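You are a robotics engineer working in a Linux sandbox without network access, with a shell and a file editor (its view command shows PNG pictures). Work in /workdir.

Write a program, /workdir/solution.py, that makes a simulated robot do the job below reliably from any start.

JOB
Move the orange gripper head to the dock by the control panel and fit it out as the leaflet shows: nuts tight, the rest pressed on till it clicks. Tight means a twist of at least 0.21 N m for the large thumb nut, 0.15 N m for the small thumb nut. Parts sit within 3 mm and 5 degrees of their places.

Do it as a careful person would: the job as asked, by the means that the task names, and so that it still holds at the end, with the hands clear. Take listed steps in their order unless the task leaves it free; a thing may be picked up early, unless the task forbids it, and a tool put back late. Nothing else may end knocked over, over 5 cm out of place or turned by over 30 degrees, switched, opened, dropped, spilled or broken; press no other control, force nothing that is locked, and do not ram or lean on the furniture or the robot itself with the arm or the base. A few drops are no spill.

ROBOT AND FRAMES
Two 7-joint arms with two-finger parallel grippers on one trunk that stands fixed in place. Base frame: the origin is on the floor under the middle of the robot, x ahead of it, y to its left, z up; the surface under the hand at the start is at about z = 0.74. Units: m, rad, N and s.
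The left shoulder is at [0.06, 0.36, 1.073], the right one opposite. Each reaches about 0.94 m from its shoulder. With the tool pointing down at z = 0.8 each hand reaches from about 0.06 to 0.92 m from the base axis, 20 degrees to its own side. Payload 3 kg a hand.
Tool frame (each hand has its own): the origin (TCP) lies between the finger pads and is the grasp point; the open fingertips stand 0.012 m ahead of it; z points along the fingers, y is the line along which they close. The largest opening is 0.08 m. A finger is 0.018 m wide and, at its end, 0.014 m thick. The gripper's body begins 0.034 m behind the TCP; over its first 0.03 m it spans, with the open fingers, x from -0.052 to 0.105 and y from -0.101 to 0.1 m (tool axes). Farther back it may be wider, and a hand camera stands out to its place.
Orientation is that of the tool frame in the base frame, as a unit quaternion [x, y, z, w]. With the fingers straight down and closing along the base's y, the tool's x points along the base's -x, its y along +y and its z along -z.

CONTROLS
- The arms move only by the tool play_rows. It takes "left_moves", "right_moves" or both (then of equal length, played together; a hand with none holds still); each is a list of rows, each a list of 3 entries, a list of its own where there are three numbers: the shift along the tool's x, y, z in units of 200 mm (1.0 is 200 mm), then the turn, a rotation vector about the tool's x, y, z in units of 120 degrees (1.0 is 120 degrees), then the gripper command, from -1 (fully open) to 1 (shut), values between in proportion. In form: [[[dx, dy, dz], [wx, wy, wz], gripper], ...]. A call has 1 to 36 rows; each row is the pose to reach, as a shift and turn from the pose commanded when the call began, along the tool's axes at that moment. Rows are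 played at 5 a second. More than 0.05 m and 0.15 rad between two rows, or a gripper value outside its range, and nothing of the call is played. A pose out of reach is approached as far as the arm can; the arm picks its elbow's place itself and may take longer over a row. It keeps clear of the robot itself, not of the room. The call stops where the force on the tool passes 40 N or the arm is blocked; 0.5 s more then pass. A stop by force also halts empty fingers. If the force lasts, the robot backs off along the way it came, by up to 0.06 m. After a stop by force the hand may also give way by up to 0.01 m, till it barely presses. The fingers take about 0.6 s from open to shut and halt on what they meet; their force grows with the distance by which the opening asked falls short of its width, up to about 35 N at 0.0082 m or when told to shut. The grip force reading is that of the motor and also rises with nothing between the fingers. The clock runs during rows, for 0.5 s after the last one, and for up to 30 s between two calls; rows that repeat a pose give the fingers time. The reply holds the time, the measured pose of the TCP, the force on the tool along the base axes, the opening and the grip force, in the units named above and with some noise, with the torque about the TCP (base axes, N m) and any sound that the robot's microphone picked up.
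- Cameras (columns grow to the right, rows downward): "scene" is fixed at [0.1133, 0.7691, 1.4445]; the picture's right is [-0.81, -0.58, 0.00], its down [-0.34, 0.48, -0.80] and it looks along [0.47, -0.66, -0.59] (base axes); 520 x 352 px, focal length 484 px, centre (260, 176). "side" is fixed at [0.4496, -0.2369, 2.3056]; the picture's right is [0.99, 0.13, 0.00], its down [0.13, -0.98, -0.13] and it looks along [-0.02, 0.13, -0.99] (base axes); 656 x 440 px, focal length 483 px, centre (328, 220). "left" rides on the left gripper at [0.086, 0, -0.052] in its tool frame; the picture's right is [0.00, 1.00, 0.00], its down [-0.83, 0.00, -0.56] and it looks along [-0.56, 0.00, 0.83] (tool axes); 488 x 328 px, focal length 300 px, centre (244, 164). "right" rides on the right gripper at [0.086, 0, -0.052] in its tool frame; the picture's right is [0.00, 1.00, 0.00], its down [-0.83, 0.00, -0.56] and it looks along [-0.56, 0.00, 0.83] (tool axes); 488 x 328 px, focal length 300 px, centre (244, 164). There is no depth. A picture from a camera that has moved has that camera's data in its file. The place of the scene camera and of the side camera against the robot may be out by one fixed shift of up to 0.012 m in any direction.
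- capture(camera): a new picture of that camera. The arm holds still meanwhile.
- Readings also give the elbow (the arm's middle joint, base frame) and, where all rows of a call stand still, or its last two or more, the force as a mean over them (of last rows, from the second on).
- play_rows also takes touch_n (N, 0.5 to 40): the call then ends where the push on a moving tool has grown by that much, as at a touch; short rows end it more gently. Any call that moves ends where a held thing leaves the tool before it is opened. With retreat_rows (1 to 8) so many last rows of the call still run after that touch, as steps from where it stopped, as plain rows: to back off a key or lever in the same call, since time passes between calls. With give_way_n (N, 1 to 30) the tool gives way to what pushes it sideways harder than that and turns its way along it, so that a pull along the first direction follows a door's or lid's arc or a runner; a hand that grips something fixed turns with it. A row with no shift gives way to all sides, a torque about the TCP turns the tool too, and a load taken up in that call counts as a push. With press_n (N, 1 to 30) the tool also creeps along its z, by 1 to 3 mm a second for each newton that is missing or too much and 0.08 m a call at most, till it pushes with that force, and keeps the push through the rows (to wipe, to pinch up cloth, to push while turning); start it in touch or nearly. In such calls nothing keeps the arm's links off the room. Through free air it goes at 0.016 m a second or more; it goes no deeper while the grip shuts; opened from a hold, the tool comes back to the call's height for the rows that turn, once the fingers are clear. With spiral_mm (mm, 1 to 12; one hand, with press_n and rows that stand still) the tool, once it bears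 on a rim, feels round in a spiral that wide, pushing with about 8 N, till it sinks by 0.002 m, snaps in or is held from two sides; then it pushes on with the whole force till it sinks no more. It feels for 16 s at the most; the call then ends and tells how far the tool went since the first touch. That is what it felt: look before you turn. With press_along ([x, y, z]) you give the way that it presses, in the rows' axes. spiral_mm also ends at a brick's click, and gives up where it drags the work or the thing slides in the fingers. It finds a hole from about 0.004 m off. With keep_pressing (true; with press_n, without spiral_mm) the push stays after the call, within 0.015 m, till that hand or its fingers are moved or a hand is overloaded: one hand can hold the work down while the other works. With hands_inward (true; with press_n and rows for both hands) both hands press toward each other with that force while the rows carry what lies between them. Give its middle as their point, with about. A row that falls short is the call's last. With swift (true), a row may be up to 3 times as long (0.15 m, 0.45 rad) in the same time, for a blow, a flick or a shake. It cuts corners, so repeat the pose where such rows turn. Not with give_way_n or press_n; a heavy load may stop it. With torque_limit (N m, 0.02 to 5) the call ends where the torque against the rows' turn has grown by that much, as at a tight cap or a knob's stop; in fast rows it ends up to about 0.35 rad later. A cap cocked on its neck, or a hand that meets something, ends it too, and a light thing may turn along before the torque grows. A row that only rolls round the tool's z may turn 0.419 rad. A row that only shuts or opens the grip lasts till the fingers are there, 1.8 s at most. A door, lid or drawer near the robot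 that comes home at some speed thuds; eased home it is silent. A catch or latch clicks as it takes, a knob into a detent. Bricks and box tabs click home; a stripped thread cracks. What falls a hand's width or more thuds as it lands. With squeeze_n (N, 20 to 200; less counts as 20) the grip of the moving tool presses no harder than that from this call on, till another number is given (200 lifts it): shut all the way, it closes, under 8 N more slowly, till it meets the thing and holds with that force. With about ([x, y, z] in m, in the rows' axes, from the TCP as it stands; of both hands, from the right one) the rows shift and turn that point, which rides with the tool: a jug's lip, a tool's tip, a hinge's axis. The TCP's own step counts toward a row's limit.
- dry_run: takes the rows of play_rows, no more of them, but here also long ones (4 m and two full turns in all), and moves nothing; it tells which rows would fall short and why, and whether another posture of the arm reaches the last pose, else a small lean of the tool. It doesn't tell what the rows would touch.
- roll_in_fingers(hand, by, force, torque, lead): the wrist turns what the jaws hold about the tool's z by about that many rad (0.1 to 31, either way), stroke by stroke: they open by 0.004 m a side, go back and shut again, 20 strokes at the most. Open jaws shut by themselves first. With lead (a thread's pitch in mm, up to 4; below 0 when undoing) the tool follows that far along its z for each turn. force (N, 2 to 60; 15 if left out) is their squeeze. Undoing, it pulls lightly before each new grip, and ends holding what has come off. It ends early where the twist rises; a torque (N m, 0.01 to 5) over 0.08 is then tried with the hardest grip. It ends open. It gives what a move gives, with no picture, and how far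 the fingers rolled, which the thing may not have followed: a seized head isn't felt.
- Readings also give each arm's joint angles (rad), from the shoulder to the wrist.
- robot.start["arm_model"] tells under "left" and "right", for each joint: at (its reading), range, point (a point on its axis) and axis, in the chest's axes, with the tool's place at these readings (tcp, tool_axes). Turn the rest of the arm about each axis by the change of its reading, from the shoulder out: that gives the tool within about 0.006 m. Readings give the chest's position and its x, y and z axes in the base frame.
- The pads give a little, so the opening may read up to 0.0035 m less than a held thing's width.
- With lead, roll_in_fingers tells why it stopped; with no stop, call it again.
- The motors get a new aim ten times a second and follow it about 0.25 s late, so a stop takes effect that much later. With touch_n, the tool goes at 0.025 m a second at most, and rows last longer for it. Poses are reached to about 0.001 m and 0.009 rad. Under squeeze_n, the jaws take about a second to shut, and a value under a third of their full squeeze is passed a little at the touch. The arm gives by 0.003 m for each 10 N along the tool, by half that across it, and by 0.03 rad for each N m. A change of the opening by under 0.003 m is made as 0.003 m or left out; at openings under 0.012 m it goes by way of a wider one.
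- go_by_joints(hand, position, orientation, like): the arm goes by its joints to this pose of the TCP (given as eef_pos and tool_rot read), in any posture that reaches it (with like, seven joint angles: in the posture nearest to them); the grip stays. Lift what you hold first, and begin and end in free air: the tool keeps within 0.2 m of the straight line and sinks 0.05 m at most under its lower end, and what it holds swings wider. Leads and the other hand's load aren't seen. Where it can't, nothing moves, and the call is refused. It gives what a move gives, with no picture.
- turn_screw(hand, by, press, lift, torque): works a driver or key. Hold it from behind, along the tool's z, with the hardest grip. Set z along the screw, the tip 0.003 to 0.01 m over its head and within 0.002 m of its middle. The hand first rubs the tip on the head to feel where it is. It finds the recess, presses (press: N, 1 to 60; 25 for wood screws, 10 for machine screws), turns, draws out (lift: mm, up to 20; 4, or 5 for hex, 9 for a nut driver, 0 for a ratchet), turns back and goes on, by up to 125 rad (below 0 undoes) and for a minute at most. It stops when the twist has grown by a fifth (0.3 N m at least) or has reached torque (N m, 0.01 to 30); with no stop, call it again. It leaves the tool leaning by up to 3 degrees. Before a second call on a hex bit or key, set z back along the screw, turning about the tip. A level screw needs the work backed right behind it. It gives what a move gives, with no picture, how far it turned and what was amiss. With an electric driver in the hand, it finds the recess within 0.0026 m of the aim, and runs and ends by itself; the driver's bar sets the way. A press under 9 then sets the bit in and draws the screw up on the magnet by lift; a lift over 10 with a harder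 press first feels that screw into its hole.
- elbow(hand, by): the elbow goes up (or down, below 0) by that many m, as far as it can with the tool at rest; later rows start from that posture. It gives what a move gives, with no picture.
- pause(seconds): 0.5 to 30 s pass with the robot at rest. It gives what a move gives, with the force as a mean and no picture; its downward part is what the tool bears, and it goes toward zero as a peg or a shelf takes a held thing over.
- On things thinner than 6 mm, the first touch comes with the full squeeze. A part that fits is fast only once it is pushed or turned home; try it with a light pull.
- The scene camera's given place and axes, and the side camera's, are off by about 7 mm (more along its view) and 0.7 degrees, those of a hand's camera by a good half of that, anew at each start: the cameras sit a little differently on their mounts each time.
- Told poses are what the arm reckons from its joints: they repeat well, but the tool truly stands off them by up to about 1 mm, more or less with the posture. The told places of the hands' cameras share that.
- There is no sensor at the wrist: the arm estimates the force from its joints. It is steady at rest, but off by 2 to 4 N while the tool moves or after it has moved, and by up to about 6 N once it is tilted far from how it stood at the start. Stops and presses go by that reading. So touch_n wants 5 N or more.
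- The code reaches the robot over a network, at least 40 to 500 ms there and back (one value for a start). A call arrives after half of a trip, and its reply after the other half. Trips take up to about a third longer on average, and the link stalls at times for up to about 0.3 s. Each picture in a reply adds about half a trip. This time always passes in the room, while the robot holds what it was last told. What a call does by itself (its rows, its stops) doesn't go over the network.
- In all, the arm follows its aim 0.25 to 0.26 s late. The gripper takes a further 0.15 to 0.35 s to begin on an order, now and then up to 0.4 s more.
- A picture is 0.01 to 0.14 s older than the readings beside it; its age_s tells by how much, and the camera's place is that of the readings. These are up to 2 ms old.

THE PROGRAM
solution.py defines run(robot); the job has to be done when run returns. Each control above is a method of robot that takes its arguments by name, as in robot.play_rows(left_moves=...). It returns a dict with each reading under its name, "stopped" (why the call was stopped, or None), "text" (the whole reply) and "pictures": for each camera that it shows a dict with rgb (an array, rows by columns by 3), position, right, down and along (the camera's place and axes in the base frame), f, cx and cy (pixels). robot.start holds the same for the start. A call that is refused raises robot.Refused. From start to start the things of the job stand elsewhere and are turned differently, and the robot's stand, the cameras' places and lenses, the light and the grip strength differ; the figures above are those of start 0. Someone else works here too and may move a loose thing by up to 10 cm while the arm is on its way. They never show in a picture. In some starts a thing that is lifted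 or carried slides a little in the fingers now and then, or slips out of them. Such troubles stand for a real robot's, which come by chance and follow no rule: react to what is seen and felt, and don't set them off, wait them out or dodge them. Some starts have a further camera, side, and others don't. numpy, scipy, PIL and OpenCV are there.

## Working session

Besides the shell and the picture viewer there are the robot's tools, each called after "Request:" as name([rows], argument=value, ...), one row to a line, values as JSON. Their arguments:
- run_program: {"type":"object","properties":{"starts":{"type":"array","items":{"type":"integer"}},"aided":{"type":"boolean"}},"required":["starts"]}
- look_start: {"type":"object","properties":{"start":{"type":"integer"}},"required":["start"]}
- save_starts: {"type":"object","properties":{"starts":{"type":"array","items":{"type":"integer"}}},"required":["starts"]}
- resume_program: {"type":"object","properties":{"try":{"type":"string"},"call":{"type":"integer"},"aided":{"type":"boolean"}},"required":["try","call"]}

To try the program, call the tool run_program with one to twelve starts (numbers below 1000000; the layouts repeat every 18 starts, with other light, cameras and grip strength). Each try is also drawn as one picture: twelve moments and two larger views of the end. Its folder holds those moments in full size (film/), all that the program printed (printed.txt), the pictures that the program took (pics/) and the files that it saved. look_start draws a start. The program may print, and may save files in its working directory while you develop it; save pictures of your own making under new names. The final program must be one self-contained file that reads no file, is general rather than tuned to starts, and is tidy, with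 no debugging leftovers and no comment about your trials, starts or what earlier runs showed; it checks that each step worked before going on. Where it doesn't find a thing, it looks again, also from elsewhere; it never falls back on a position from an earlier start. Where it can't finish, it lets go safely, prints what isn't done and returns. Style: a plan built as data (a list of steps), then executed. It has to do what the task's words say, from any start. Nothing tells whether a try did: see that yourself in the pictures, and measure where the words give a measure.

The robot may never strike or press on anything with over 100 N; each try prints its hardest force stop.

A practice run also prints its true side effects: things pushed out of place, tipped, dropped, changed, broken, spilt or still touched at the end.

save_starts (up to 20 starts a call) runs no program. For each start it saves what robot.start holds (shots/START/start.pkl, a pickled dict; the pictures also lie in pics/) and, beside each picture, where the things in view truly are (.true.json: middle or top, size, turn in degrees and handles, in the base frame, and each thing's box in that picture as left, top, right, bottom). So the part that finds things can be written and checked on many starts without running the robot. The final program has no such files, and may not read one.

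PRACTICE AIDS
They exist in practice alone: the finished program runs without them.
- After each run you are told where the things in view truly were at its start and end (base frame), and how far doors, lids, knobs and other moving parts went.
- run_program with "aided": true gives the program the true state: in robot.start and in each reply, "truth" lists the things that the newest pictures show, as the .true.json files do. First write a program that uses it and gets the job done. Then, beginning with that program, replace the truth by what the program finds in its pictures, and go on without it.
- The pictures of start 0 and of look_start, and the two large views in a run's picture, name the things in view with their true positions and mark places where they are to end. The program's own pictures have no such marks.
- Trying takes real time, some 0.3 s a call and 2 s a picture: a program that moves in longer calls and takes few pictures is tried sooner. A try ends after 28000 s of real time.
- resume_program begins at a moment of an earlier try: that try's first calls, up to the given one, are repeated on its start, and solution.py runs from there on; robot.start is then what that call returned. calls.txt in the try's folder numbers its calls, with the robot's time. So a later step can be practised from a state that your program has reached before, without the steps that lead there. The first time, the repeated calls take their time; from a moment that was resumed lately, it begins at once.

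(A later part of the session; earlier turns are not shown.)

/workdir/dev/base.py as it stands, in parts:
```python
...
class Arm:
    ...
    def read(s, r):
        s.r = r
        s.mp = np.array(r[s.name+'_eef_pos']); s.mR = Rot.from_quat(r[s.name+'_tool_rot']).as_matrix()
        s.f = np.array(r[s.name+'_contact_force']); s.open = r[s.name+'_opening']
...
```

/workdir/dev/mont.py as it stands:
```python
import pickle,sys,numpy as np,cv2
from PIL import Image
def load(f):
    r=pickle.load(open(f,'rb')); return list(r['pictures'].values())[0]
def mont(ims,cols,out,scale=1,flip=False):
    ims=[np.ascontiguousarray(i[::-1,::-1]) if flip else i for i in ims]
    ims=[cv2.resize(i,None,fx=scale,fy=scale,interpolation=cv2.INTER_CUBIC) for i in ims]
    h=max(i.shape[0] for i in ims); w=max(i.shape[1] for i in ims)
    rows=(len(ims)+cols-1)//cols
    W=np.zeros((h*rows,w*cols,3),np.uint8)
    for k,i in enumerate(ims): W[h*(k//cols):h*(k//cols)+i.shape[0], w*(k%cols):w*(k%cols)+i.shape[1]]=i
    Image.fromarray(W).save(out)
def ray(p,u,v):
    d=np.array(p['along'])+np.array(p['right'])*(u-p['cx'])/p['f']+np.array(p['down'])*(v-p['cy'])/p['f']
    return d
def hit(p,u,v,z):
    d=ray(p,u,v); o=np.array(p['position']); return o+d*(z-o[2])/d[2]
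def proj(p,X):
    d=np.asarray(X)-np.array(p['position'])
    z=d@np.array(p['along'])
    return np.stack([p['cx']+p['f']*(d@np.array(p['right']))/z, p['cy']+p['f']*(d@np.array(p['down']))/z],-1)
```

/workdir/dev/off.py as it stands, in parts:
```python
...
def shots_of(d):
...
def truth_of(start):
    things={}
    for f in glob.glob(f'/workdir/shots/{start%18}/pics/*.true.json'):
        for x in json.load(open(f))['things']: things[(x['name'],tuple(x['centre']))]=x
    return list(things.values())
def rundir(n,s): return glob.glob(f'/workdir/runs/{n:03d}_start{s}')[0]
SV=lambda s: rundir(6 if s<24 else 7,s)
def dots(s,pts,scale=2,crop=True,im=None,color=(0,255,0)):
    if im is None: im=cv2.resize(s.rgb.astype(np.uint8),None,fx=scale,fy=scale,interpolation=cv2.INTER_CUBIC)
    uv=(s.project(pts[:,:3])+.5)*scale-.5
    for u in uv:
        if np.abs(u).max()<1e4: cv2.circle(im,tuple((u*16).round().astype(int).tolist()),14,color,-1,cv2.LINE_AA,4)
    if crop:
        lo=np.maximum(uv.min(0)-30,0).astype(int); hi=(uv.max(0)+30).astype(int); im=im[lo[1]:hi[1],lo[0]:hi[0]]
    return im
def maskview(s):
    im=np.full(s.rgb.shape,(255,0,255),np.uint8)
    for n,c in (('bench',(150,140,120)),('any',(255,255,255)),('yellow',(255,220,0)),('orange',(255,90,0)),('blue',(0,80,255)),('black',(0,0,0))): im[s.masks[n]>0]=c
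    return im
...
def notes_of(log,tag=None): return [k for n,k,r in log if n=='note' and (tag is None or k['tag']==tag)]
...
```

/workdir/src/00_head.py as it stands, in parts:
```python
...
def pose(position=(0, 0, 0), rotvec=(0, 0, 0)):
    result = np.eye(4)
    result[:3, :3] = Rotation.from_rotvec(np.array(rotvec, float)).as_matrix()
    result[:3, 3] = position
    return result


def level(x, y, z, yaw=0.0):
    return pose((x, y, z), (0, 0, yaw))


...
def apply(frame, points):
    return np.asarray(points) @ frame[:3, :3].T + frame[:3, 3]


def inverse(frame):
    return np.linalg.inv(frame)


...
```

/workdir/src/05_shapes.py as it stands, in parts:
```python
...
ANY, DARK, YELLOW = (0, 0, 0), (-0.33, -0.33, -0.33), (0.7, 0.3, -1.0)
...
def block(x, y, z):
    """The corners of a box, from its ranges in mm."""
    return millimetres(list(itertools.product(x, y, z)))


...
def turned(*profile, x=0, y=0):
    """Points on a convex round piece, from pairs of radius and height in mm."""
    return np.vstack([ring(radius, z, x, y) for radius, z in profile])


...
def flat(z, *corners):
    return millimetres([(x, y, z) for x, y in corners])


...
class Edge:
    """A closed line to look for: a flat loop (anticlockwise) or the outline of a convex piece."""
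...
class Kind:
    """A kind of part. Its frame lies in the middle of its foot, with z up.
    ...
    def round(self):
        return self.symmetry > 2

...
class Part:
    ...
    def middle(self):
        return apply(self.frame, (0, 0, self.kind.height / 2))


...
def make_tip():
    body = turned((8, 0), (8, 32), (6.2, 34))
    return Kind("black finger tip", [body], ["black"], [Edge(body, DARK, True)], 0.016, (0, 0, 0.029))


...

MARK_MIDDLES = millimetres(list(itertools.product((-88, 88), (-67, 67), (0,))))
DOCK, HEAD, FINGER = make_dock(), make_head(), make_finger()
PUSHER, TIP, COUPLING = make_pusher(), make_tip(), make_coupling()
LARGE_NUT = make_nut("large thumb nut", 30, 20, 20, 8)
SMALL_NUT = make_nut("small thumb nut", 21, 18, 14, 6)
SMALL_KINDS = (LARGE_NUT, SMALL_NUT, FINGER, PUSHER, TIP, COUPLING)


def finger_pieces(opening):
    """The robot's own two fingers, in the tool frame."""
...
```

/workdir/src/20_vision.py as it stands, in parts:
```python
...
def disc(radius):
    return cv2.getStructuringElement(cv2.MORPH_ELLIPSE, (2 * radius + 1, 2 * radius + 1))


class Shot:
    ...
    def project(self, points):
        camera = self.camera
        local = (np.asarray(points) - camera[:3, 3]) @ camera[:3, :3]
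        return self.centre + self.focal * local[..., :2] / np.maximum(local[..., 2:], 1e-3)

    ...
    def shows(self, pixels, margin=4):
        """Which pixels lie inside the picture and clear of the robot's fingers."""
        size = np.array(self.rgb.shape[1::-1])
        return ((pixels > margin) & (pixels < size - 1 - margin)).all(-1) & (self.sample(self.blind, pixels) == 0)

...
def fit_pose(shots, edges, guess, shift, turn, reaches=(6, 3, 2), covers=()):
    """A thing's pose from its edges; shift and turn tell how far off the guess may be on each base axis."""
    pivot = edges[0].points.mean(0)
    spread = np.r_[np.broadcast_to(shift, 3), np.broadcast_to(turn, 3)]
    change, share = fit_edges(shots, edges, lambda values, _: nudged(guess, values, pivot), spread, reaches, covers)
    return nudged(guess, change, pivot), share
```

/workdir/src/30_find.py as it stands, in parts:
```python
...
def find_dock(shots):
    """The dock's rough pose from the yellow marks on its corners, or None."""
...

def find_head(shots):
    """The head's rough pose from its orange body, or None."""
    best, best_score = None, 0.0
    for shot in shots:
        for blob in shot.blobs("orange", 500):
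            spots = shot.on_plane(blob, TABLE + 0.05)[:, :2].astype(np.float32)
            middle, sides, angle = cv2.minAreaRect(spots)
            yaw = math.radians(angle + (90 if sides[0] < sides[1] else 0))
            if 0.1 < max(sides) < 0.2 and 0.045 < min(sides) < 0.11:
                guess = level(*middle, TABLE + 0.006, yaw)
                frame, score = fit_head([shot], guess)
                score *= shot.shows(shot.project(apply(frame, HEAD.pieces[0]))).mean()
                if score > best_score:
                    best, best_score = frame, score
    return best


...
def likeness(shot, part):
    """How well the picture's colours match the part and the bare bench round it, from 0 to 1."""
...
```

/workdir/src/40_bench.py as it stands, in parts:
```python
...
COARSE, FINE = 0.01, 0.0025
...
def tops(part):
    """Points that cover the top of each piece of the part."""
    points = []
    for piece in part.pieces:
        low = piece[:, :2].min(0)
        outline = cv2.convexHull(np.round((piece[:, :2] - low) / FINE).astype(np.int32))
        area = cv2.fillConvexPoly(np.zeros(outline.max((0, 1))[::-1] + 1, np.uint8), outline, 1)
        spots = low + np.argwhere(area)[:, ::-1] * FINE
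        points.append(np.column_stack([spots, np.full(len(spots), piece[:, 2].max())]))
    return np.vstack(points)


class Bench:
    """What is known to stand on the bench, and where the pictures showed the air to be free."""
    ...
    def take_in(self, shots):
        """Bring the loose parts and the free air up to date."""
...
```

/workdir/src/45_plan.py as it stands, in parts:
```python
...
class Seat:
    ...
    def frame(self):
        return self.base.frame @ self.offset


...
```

View /workdir/tmp/a.png

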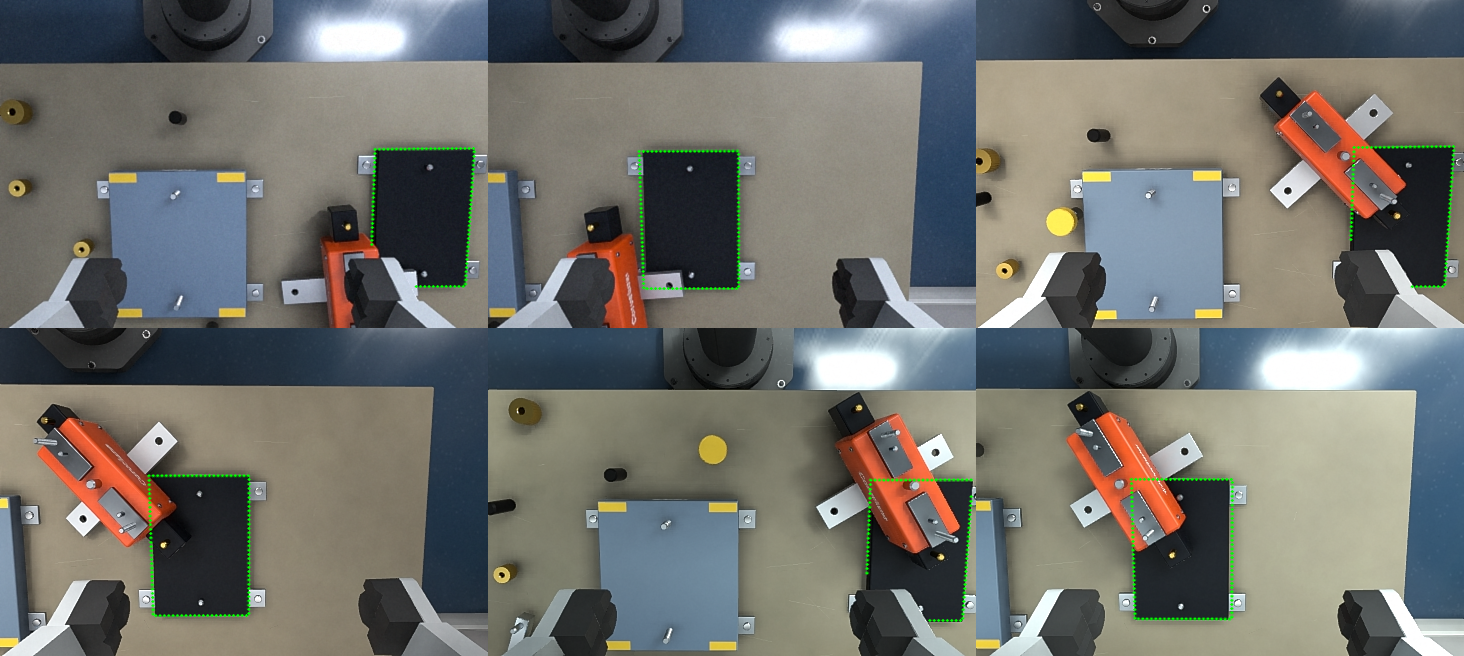

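```bash
cd /workdir; python3 - <<'E'
def sub(f,a,b,n=1):
    s=open(f).read(); assert a in s,(f,a); open(f,'w').write(s.replace(a,b,n))
f='src/05_shapes.py'
sub(f,'''MARK_MIDDLES = ''','''def make_panel():
    """The control panel, whose screen leans back; its frame lies on the bench under the screen's middle."""
    screen = apply(pose((0, 0, 0.0885), (0, -0.89, 0)), flat(0, (-85, -130), (85, -130), (85, 130), (-85, 130)))
    pieces = [block((x, x + 10), (-132, 132), (0, min(158, 103 + 1.235 * x))) for x in range(-55, 75, 10)]
    return Kind("control panel", pieces, ["any"] * len(pieces), [Edge(screen, ANY)])


def make_tray():
    pieces = [block((-90, 90), (-62, 62), (0, 12)), block((-82, 82), (-82, 82), (0, 6)),
              *(turned((4, 12), (4, 22), x=x) for x in (-68, 68))]
    return Kind("tray", pieces, ["any"] * 4, [Edge(flat(12, (-90, -62), (90, -62), (90, 62), (-90, 62)), DARK)])


MARK_MIDDLES = ''')
sub(f,'''SMALL_KINDS = (LARGE_NUT, SMALL_NUT, FINGER, PUSHER, TIP, COUPLING)
''','''SMALL_KINDS = (LARGE_NUT, SMALL_NUT, FINGER, PUSHER, TIP, COUPLING)
# The rest of the station, in the dock's frame.
FIXTURES = [Part(make_panel(), level(0.215, -0.05, -0.02)), Part(make_tray(), level(-0.03, 0.31, -0.02))]
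''')
sub(f,'0.016, (0, 0, 0.029))','0.016, (0, 0, 0.027))')
f='src/30_find.py'
sub(f,'''def find_head(''','''def find_fixtures(shots, dock):
    """The control panel and the tray, where their edges are seen beside the dock."""
    fits = [(part.kind, *fit_pose(shots, part.kind.edges, dock @ part.frame, (0.004, 0.004, 1e-4), (1e-4, 1e-4, 0.02)))
            for part in FIXTURES]
    return [Part(kind, frame, share) for kind, frame, share in fits if share > 0.25]


def find_head(''')
f='src/40_bench.py'
sub(f,'''        spots = low + np.argwhere(area)[:, ::-1] * FINE
''','''        inside = cv2.erode(area, disc(1), borderValue=0)
        inside[::3, ::3] = 0
        spots = low + np.argwhere(area > inside)[:, ::-1] * FINE
''')
E
cat > tmp/t24.py <<'E'
exec(open('/workdir/dev/off.py').read())
for st in range(18,36):
    arms,shots,log=shots_of(SV(st)); d=find_dock(shots)
    print(st,[(p.kind.name,((inverse(d)@p.frame)[:2,3]*1e3).round(0),round(p.score,2)) for p in find_fixtures(shots,d)])
ims=[]
for st in (40,43,36,48):
    arms,shots,log=shots_of(rundir(14,st)); dock=notes_of(log,'calibrated')[0]['dock']
    b=Bench(); b.fixed=[Part(DOCK,dock)]+find_fixtures(shots[:12],dock); print([round(p.score,2) for p in b.fixed])
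    b.take_in(shots[1:12]); b.take_in(shots[12:23]); T=truth_of(st)
    for p in b.loose:
        d,x=min(((math.dist(x['centre'][:2],p.middle[:2]),i) for i,x in enumerate(T)))
        ok=d<0.02 and T[x]['name']==p.kind.name
        if not ok or p.score<0.6: print(st,'weak' if ok else 'FALSE',p.kind.name,round(p.score,2),p.middle[:2].round(3))
        if not ok:
            for s in shots[:23]:
                if s.shows(s.project(p.middle[None])).all() and likeness(s,p)>0.4: ims+=[dots(s,np.vstack(p.pieces),1,False),maskview(s)]
    print(len(b.loose))
mont(ims,2,'tmp/a.png')
E
python3 tmp/t24.py
```

```text
18 [('control panel', array([214., -51.]), 0.94), ('tray', array([-29., 310.]), 0.35)]
19 [('control panel', array([214., -52.]), 0.78), ('tray', array([-28., 312.]), 0.43)]
20 [('control panel', array([215., -50.]), 0.57), ('tray', array([-30., 310.]), 0.6)]
21 [('control panel', array([214., -50.]), 0.72), ('tray', array([-28., 311.]), 0.33)]
22 [('control panel', array([217., -46.]), 0.62), ('tray', array([-32., 311.]), 0.63)]
23 [('control panel', array([215., -52.]), 0.94), ('tray', array([-33., 313.]), 0.95)]
24 [('control panel', array([213., -48.]), 0.74), ('tray', array([-29., 309.]), 0.67)]
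25 [('tray', array([-28., 310.]), 0.57)]
26 [('control panel', array([216., -49.]), 0.78), ('tray', array([-32., 313.]), 0.44)]
27 [('control panel', array([220., -48.]), 0.9), ('tray', array([-24., 309.]), 0.67)]
28 [('control panel', array([216., -49.]), 0.79), ('tray', array([-29., 309.]), 0.66)]
29 [('control panel', array([216., -52.]), 0.76), ('tray', array([-28., 306.]), 0.65)]
30 [('control panel', array([214., -48.]), 0.97), ('tray', array([-31., 308.]), 0.28)]
31 [('control panel', array([215., -53.]), 0.51), ('tray', array([-23., 309.]), 0.6)]
32 [('control panel', array([214., -49.]), 0.74), ('tray', array([-30., 315.]), 0.68)]
33 [('control panel', array([214., -50.]), 0.68), ('tray', array([-27., 315.]), 0.54)]
34 [('tray', array([-34., 314.]), 0.79)]
35 [('control panel', array([216., -48.]), 0.88), ('tray', array([-31., 308.]), 0.49)]
[1.0, 0.97, 0.67]
14
[1.0, 0.88, 0.65]
13
[1.0, 0.95, 0.75]
14
[1.0, 0.94, 0.67]
14Traceback (most recent call last):
  File "/workdir/tmp/t24.py", line 18, in <module>
    mont(ims,2,'tmp/a.png')
    ~~~~^^^^^^^^^^^^^^^^^^^
  File "/workdir/dev/mont.py", line 8, in mont
    h=max(i.shape[0] for i in ims); w=max(i.shape[1] for i in ims)
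ValueError: max() iterable argument is empty
```

View /workdir/tmp/a.png

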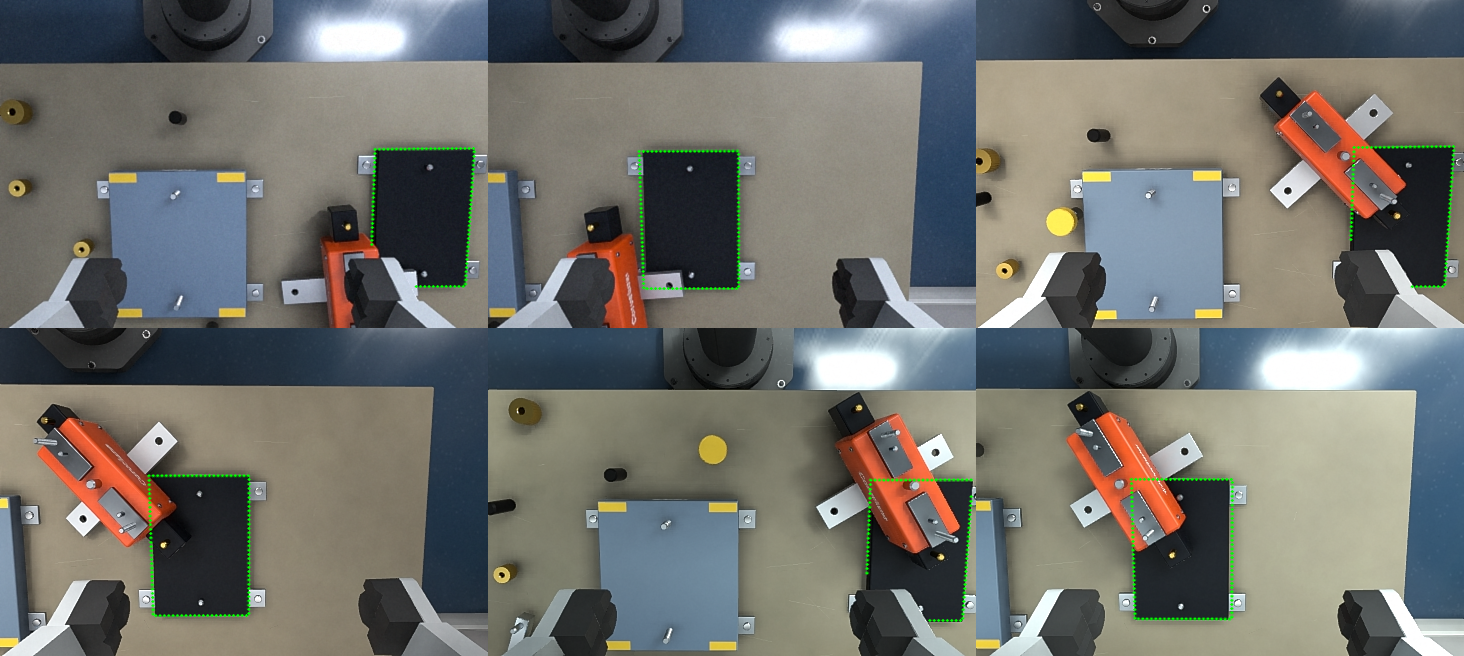

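```bash
cd /workdir; wc -l src/*.py; cat dev/b.sh; cat src/00_head.py src/05_shapes.py src/10_arm.py
```

```text
   87 src/00_head.py
  187 src/05_shapes.py
  137 src/10_arm.py
  210 src/20_vision.py
  126 src/30_find.py
  133 src/40_bench.py
   58 src/45_plan.py
  136 src/47_choose.py
  381 src/50_job.py
 1455 total
#!/bin/bash
cd /workdir; cat src/*.py dev/rec.py "$@" > solution.py; python3 -m py_compile solution.py && echo built
"""Mount the orange gripper head on the dock and fit it out as the leaflet shows.

Both hand cameras are first calibrated on the dock's yellow marks. Every part is
then found by colour, measured by fitting its edges, measured again in the fingers,
and set in its place under force control. Lengths are in metres, angles in radians,
and a pose is a 4 x 4 matrix in the base frame.
"""
import itertools
import math
from dataclasses import dataclass, replace
from functools import cached_property

import cv2
import numpy as np
from scipy.optimize import least_squares
from scipy.spatial.transform import Rotation

TABLE = 0.74
DOCK_TOP = TABLE + 0.020


class Trouble(Exception):
    """An attempt at a step did not work out."""


# ---------------------------------------------------------------- geometry

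def pose(position=(0, 0, 0), rotvec=(0, 0, 0)):
    result = np.eye(4)
    result[:3, :3] = Rotation.from_rotvec(np.array(rotvec, float)).as_matrix()
    result[:3, 3] = position
    return result


def level(x, y, z, yaw=0.0):
    return pose((x, y, z), (0, 0, yaw))


def raised(frame, height):
    return level(0, 0, height) @ frame


def at_height(frame, z):
    return raised(frame, z - frame[2, 3])


def apply(frame, points):
    return np.asarray(points) @ frame[:3, :3].T + frame[:3, 3]


def inverse(frame):
    return np.linalg.inv(frame)


def rotvec_of(frame):
    return Rotation.from_matrix(frame[:3, :3]).as_rotvec()


def yaw_of(frame):
    return math.atan2(-frame[0, 1], frame[1, 1])


def tilt_of(frame):
    """The angle between the frame's z axis and the vertical, up or down."""
    return math.acos(min(1.0, abs(frame[2, 2])))


def wrap(angle, period=2 * math.pi):
    return (angle + period / 2) % period - period / 2


def length(vector):
    return float(np.linalg.norm(vector))


def apart(a, b):
    """The distance between two poses, seen from above."""
    return length(a[:2, 3] - b[:2, 3])


DOWN = pose(rotvec=(0, math.pi, 0))


def tool_at(x, y, z, yaw=0.0, lean=0.0):
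    """The tool pointing down; at yaw 0 its camera is on the robot's side and looks ahead."""
    return level(x, y, z, yaw) @ DOWN @ pose(rotvec=(0, lean, 0))


# ---------------------------------------------------------------- shapes

# Colour weights that are high inside a thing and low beside it; ANY takes every change of colour.
ANY, DARK, YELLOW = (0, 0, 0), (-0.33, -0.33, -0.33), (0.7, 0.3, -1.0)
BLUE, ORANGE = (-0.8, -0.2, 1.0), (0.8, -0.6, -0.2)


def millimetres(values):
    return np.array(values, float) / 1000


def block(x, y, z):
    """The corners of a box, from its ranges in mm."""
    return millimetres(list(itertools.product(x, y, z)))


def ring(radius, z, x=0, y=0, count=36):
    angles = np.linspace(0, 2 * math.pi, count, endpoint=False)
    return millimetres(np.column_stack([x + radius * np.cos(angles), y + radius * np.sin(angles),
                                        np.full(count, z)]))


def turned(*profile, x=0, y=0):
    """Points on a convex round piece, from pairs of radius and height in mm."""
    return np.vstack([ring(radius, z, x, y) for radius, z in profile])


def rounded(corners, radius):
    directions = np.array([d for d in itertools.product((-1, -0.4, 0, 0.4, 1), repeat=3) if max(map(abs, d)) == 1])
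    directions = directions / np.linalg.norm(directions, axis=1, keepdims=True)
    inner = corners - np.sign(corners - corners.mean(0)) * radius / 1000
    return (inner[:, None] + directions * radius / 1000).reshape(-1, 3)


def flat(z, *corners):
    return millimetres([(x, y, z) for x, y in corners])


@dataclass(eq=False)
class Edge:
    """A closed line to look for: a flat loop (anticlockwise) or the outline of a convex piece."""
    points: np.ndarray
    tint: tuple
    solid: bool = False
    hidden_by: tuple = ()


@dataclass(eq=False)
class Kind:
    """A kind of part. Its frame lies in the middle of its foot, with z up.

    pieces are convex, each with a colour; the first is the one to recognise it by.
    """
    name: str
    pieces: list
    colours: list
    edges: list
    width: float = 0.0
    grip_point: tuple = (0, 0, 0)
    symmetry: int = 24

    @property
    def round(self):
        return self.symmetry > 2

    @cached_property
    def spins(self):
        """Turns about its axis that leave it looking the same."""
        return [level(0, 0, 0, 2 * math.pi * i / self.symmetry) for i in range(self.symmetry)]

    @cached_property
    def points(self):
        return np.vstack(self.pieces)

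    @cached_property
    def height(self):
        return self.points[:, 2].max()


@dataclass(eq=False)
class Part:
    kind: Kind
    frame: np.ndarray
    score: float = 1.0

    @property
    def pieces(self):
        return [apply(self.frame, piece) for piece in self.kind.pieces]

    @property
    def middle(self):
        return apply(self.frame, (0, 0, self.kind.height / 2))


def make_nut(name, diameter, height, foot, bore):
    body, collar = turned((diameter / 2, 4), (diameter / 2, height)), turned((foot / 2, 0), (foot / 2, 4))
    edges = [Edge(body, YELLOW, True, (collar,)), Edge(collar, YELLOW, True, (body,))]
    return Kind(name, [body, collar, ring(bore / 2, height)], ["yellow", "yellow", "dark"], edges,
                diameter / 1000, (0, 0, 0.019))


def make_tip():
    body = turned((8, 0), (8, 32), (6.2, 34))
    return Kind("black finger tip", [body], ["black"], [Edge(body, DARK, True)], 0.016, (0, 0, 0.027))


def make_coupling():
    sleeve, neck, cap = turned((9, 0), (9, 25)), turned((7.5, 25), (7.5, 32)), turned((7, 32), (7, 34))
    edges = [Edge(sleeve, BLUE, True, (neck, cap)), Edge(cap, BLUE, True, (sleeve,))]
    return Kind("blue air coupling", [sleeve, neck, cap], ["blue", "any", "blue"], edges, 0.018, (0, 0, 0.029))


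def make_pusher():
    cap, foot = turned((16, 30), (16, 39), (15, 40)), turned((8.5, 0), (8.5, 16))
    spring = turned((7, 16), (7, 30))
    edges = [Edge(cap, YELLOW, True, (foot, spring)), Edge(foot, DARK, True, (cap, spring))]
    return Kind("yellow part pusher", [cap, foot, spring], ["yellow", "dark", "any"], edges, 0.032, (0, 0, 0.036))


def make_finger():
    top = flat(14, (-25, -39), (-9.5, -39), (-9.5, -11), (25, -11), (25, 11), (-9.5, 11), (-9.5, 39), (-25, 39))
    pins = tuple(turned((4, 14), (4, 28), x=-17, y=y) for y in (-30, 30))
    pieces = [block((-25, -9.5), (-39, 39), (0, 14)), block((-9.5, 25), (-11, 11), (0, 14)), *pins]
    edges = [Edge(top, ANY, False, pins), Edge(ring(3, 14, -2), DARK, False, pins),
             Edge(ring(3.5, 14, 14), DARK, False, pins)]
    return Kind("gripper finger", pieces, ["any"] * 4, edges, 0.022, (0.005, 0, 0.015), 1)


def make_head():
    body = rounded(block((-69, 69), (-28, 28), (0, 55)), 3)
    bar = block((-16, 16), (-84, 84), (0, 8))
    ends = tuple(block((69 * s, 108 * s), (-15, 15), (0, 30)) for s in (-1, 1))
    jaws = tuple(block((14.5 * s, 69 * s), (-11, 11), (55, 61)) for s in (-1, 1))
    studs = tuple(turned((3, 61), (3, 87), x=58 * s) for s in (-1, 1))
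    pins = (turned((4.5, 55), (4.5, 68)), *(turned((2.5, 61), (2.5, 68), x=42 * s) for s in (-1, 1)))
    nipples = tuple(turned((3.5, 30), (3.5, 43), x=93 * s) for s in (-1, 1))
    edges = [Edge(body, ORANGE, True, (*jaws, *studs, *ends)),
             Edge(flat(8, (-16, -84), (16, -84), (16, 84), (-16, 84)), ANY, False, (body,))]
    edges += [Edge(ring(4.5, 8, y=68 * s), DARK, False, (body,)) for s in (-1, 1)]
    edges += [Edge(jaw, tuple(-w for w in ORANGE), True, (*studs, *pins)) for jaw in jaws]
    pieces = [body, bar, *ends, *jaws, *studs, *pins, *nipples]
    return Kind("orange gripper head", pieces, ["orange"] + ["any"] * (len(pieces) - 1), edges,
                0.056, (0, 0, 0.049), 2)


def make_dock():
    """The dock's frame lies in the middle of its top."""
    mark = flat(0, (-6, -17), (6, -17), (6, 17), (-6, 17))
    pieces = [block((-95, 95), (-85, 85), (-20, 0)), block((-85, 85), (-104, 104), (-20, -15)),
              *(turned((4, 0), (4, 21), x=x) for x in (-68, 68))]
    return Kind("dock", pieces, ["any"] * 4, [Edge(mark + middle, (0.6, 0.5, -0.3)) for middle in MARK_MIDDLES])


def make_panel():
    """The control panel, whose screen leans back; its frame lies on the bench under the screen's middle."""
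    screen = apply(pose((0, 0, 0.0885), (0, -0.89, 0)), flat(0, (-85, -130), (85, -130), (85, 130), (-85, 130)))
    pieces = [block((x, x + 10), (-132, 132), (0, min(158, 103 + 1.235 * x))) for x in range(-55, 75, 10)]
    return Kind("control panel", pieces, ["any"] * len(pieces), [Edge(screen, ANY)])


def make_tray():
    pieces = [block((-90, 90), (-62, 62), (0, 12)), block((-82, 82), (-82, 82), (0, 6)),
              *(turned((4, 12), (4, 22), x=x) for x in (-68, 68))]
    return Kind("tray", pieces, ["any"] * 4, [Edge(flat(12, (-90, -62), (90, -62), (90, 62), (-90, 62)), DARK)])


MARK_MIDDLES = millimetres(list(itertools.product((-88, 88), (-67, 67), (0,))))
DOCK, HEAD, FINGER = make_dock(), make_head(), make_finger()
PUSHER, TIP, COUPLING = make_pusher(), make_tip(), make_coupling()
LARGE_NUT = make_nut("large thumb nut", 30, 20, 20, 8)
SMALL_NUT = make_nut("small thumb nut", 21, 18, 14, 6)
SMALL_KINDS = (LARGE_NUT, SMALL_NUT, FINGER, PUSHER, TIP, COUPLING)
# The rest of the station, in the dock's frame.
FIXTURES = [Part(make_panel(), level(0.215, -0.05, -0.02)), Part(make_tray(), level(-0.03, 0.31, -0.02))]


def finger_pieces(opening):
    """The robot's own two fingers, in the tool frame."""
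    half = opening * 500
    pieces = []
    for s in (-1, 1):
        pieces.append(block((-9, 9), (half * s, (half + 14.5) * s), (-6, 12)))
        pieces.append(np.vstack([block((-9, 9), ((half + 8) * s, (half + 14.5) * s), (-6,)),
                                 block((-10, 10), ((half + 10) * s, (half + 27) * s), (-34, -24))]))
    return pieces



# ---------------------------------------------------------------- arms

CAMERA_LEAN = 0.5975
CAMERA_ON_TOOL = pose((0.0865, 0.0, -0.0526), (0, -CAMERA_LEAN, 0)) @ level(0, 0, 0, math.pi / 2)
WRIST_ON_TOOL = level(0, 0, -0.24)
FULL_OPENING = 0.08
SHUT = 0.0
REACH = 0.775
WRIST_RANGE = 2.65
TRAVEL_Z = 0.95


class Arm:
    """One arm with its gripper and its camera."""

    def __init__(self, robot, name):
        self.robot, self.name = robot, name
        self.side = 1 if name == "left" else -1
        self.shoulder = np.array([0.06, 0.36 * self.side])
        self.home = tool_at(0.36, 0.5 * self.side, 1.05)
        self.asked_opening = FULL_OPENING
        self.mount = np.eye(4)
        self.bench_tones = None
        self.load = None
        self.heard = ""
        self.note(robot.start)

    def note(self, reply):
        self.pose = pose(reply[self.name + "_eef_pos"],
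                         Rotation.from_quat(reply[self.name + "_tool_rot"]).as_rotvec())
        self.opening = reply[self.name + "_opening"]
        self.twist = reply[self.name + "_torque"][2]
        self.heard += str(reply.get("heard", ""))
        return reply

    @property
    def carried(self):
        """The load in the base frame; self.load has it in the tool frame."""
        return Part(self.load.kind, self.pose @ self.load.frame)

    @property
    def holding(self):
        return self.load is not None and abs(self.opening - self.load.kind.width + 0.001) < 0.003

    def stretch(self, tool):
        return length((tool @ WRIST_ON_TOOL)[:2, 3] - self.shoulder)

    def bearing(self, frame):
        x, y = frame[:2, 3] - self.shoulder
        return math.atan2(y, x)

    def wrist(self, tool):
        """How far this pose turns the wrist from the middle of its range."""
        return wrap(yaw_of(tool) - self.bearing(tool) + self.side * math.pi / 4)

    def reaches(self, tool):
        return self.stretch(tool) <= REACH and abs(self.wrist(tool)) <= WRIST_RANGE

    def rows(self, steps, **options):
        """Play steps, each a pose relative to the commanded one and an opening."""
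        rows = [[(step[:3, 3] / 0.2).tolist(), (rotvec_of(step) / math.radians(120)).tolist(),
                 1 - 2 * float(opening) / FULL_OPENING] for step, opening in steps]
        self.asked_opening = steps[-1][1]
        return self.note(self.robot.play_rows(**{self.name + "_moves": rows}, **options))

    def path(self, start, goal, stride):
        """Poses on the straight line to goal, the wrist turning the way that its range allows."""
        shift = goal[:3, 3] - start[:3, 3]
        swing = (self.wrist(goal) + self.bearing(goal)) - (self.wrist(start) + self.bearing(start))
        if abs(wrap(swing)) < 0.5:
            swing = wrap(swing)
        rest = rotvec_of(inverse(level(0, 0, 0, swing) @ start) @ goal)
        count = max(1, math.ceil(length(shift) / stride), math.ceil((abs(swing) + length(rest)) / 0.135))
        poses = []
        for part in np.arange(1, count + 1) / count:
            frame = level(0, 0, 0, swing * part) @ start @ pose(rotvec=rest * part)
            frame[:3, 3] = start[:3, 3] + shift * part
            poses.append(frame)
        return poses

    def follow(self, stops, stride=0.04, **options):
        """Move through stops, each a pose and an opening; tells whether nothing stopped the hand."""
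        steps, last = [], self.pose
        for frame, opening in stops:
            steps += [(between, opening) for between in self.path(last, frame, stride)]
            last = frame
        while steps:
            back = inverse(self.pose)
            turns = [length(rotvec_of(back @ frame)) for frame, _ in steps[:36]]
            count = next((i for i, turn in enumerate(turns) if turn > 2.8), len(turns))
            if self.rows([(back @ frame, opening) for frame, opening in steps[:count]], **options)["stopped"]:
                return False
            steps = steps[count:]
            if steps:
                steps[:1] = [(between, steps[0][1]) for between in self.path(self.pose, steps[0][0], 0.048)]
        return True

    def move(self, goal, stride=0.04, **options):
        return self.follow([(goal, self.asked_opening)], stride, **options)

    def settle(self, goal, within=0.0004):
        """Move to goal and take out what the arm falls short by."""
        for _ in range(4):
            if not self.move(goal, 0.012):
                raise Trouble("the hand met something")
            error = inverse(goal) @ self.pose
            if length(error[:2, 3]) < within and abs(error[2, 3]) < 0.0015 and length(rotvec_of(error)) < 0.008:
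                return
        if length(error[:3, 3]) > 0.002 or length(rotvec_of(error)) > 0.02:
            raise Trouble("the hand cannot get there")

    def grip(self, opening):
        self.rows([(np.eye(4), opening)])

    def press(self, force):
        """Push down, feeling round for the hole."""
        self.rows([(np.eye(4), self.asked_opening)] * 2, press_n=force, spiral_mm=4)

    def roll(self, angle, thread):
        """One stroke in the fingers; tells whether the twist rose."""
        reply = self.note(self.robot.roll_in_fingers(hand=self.name, by=angle, force=15, torque=1.3 * thread.torque,
                                                     lead=1000 * thread.pitch))
        self.asked_opening = self.opening
        return "twist" in (reply["stopped"] or "")

    def aimed_at(self, point, distance, yaw, lean):
        """The tool pose whose camera has the point in its middle, pulled within reach."""
        tool = tool_at(0, 0, 0, yaw, lean)
        tool[:3, 3] = np.asarray(point) - apply(tool @ CAMERA_ON_TOOL, (0, 0, distance))
        excess = max(0.0, self.stretch(tool) - (REACH - 0.04))
        bearing = self.bearing(tool @ WRIST_ON_TOOL)
        return level(-excess * math.cos(bearing), -excess * math.sin(bearing), 0) @ tool

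    def look(self):
        return Shot(self.robot.capture(camera=self.name)["pictures"][self.name], self)
```

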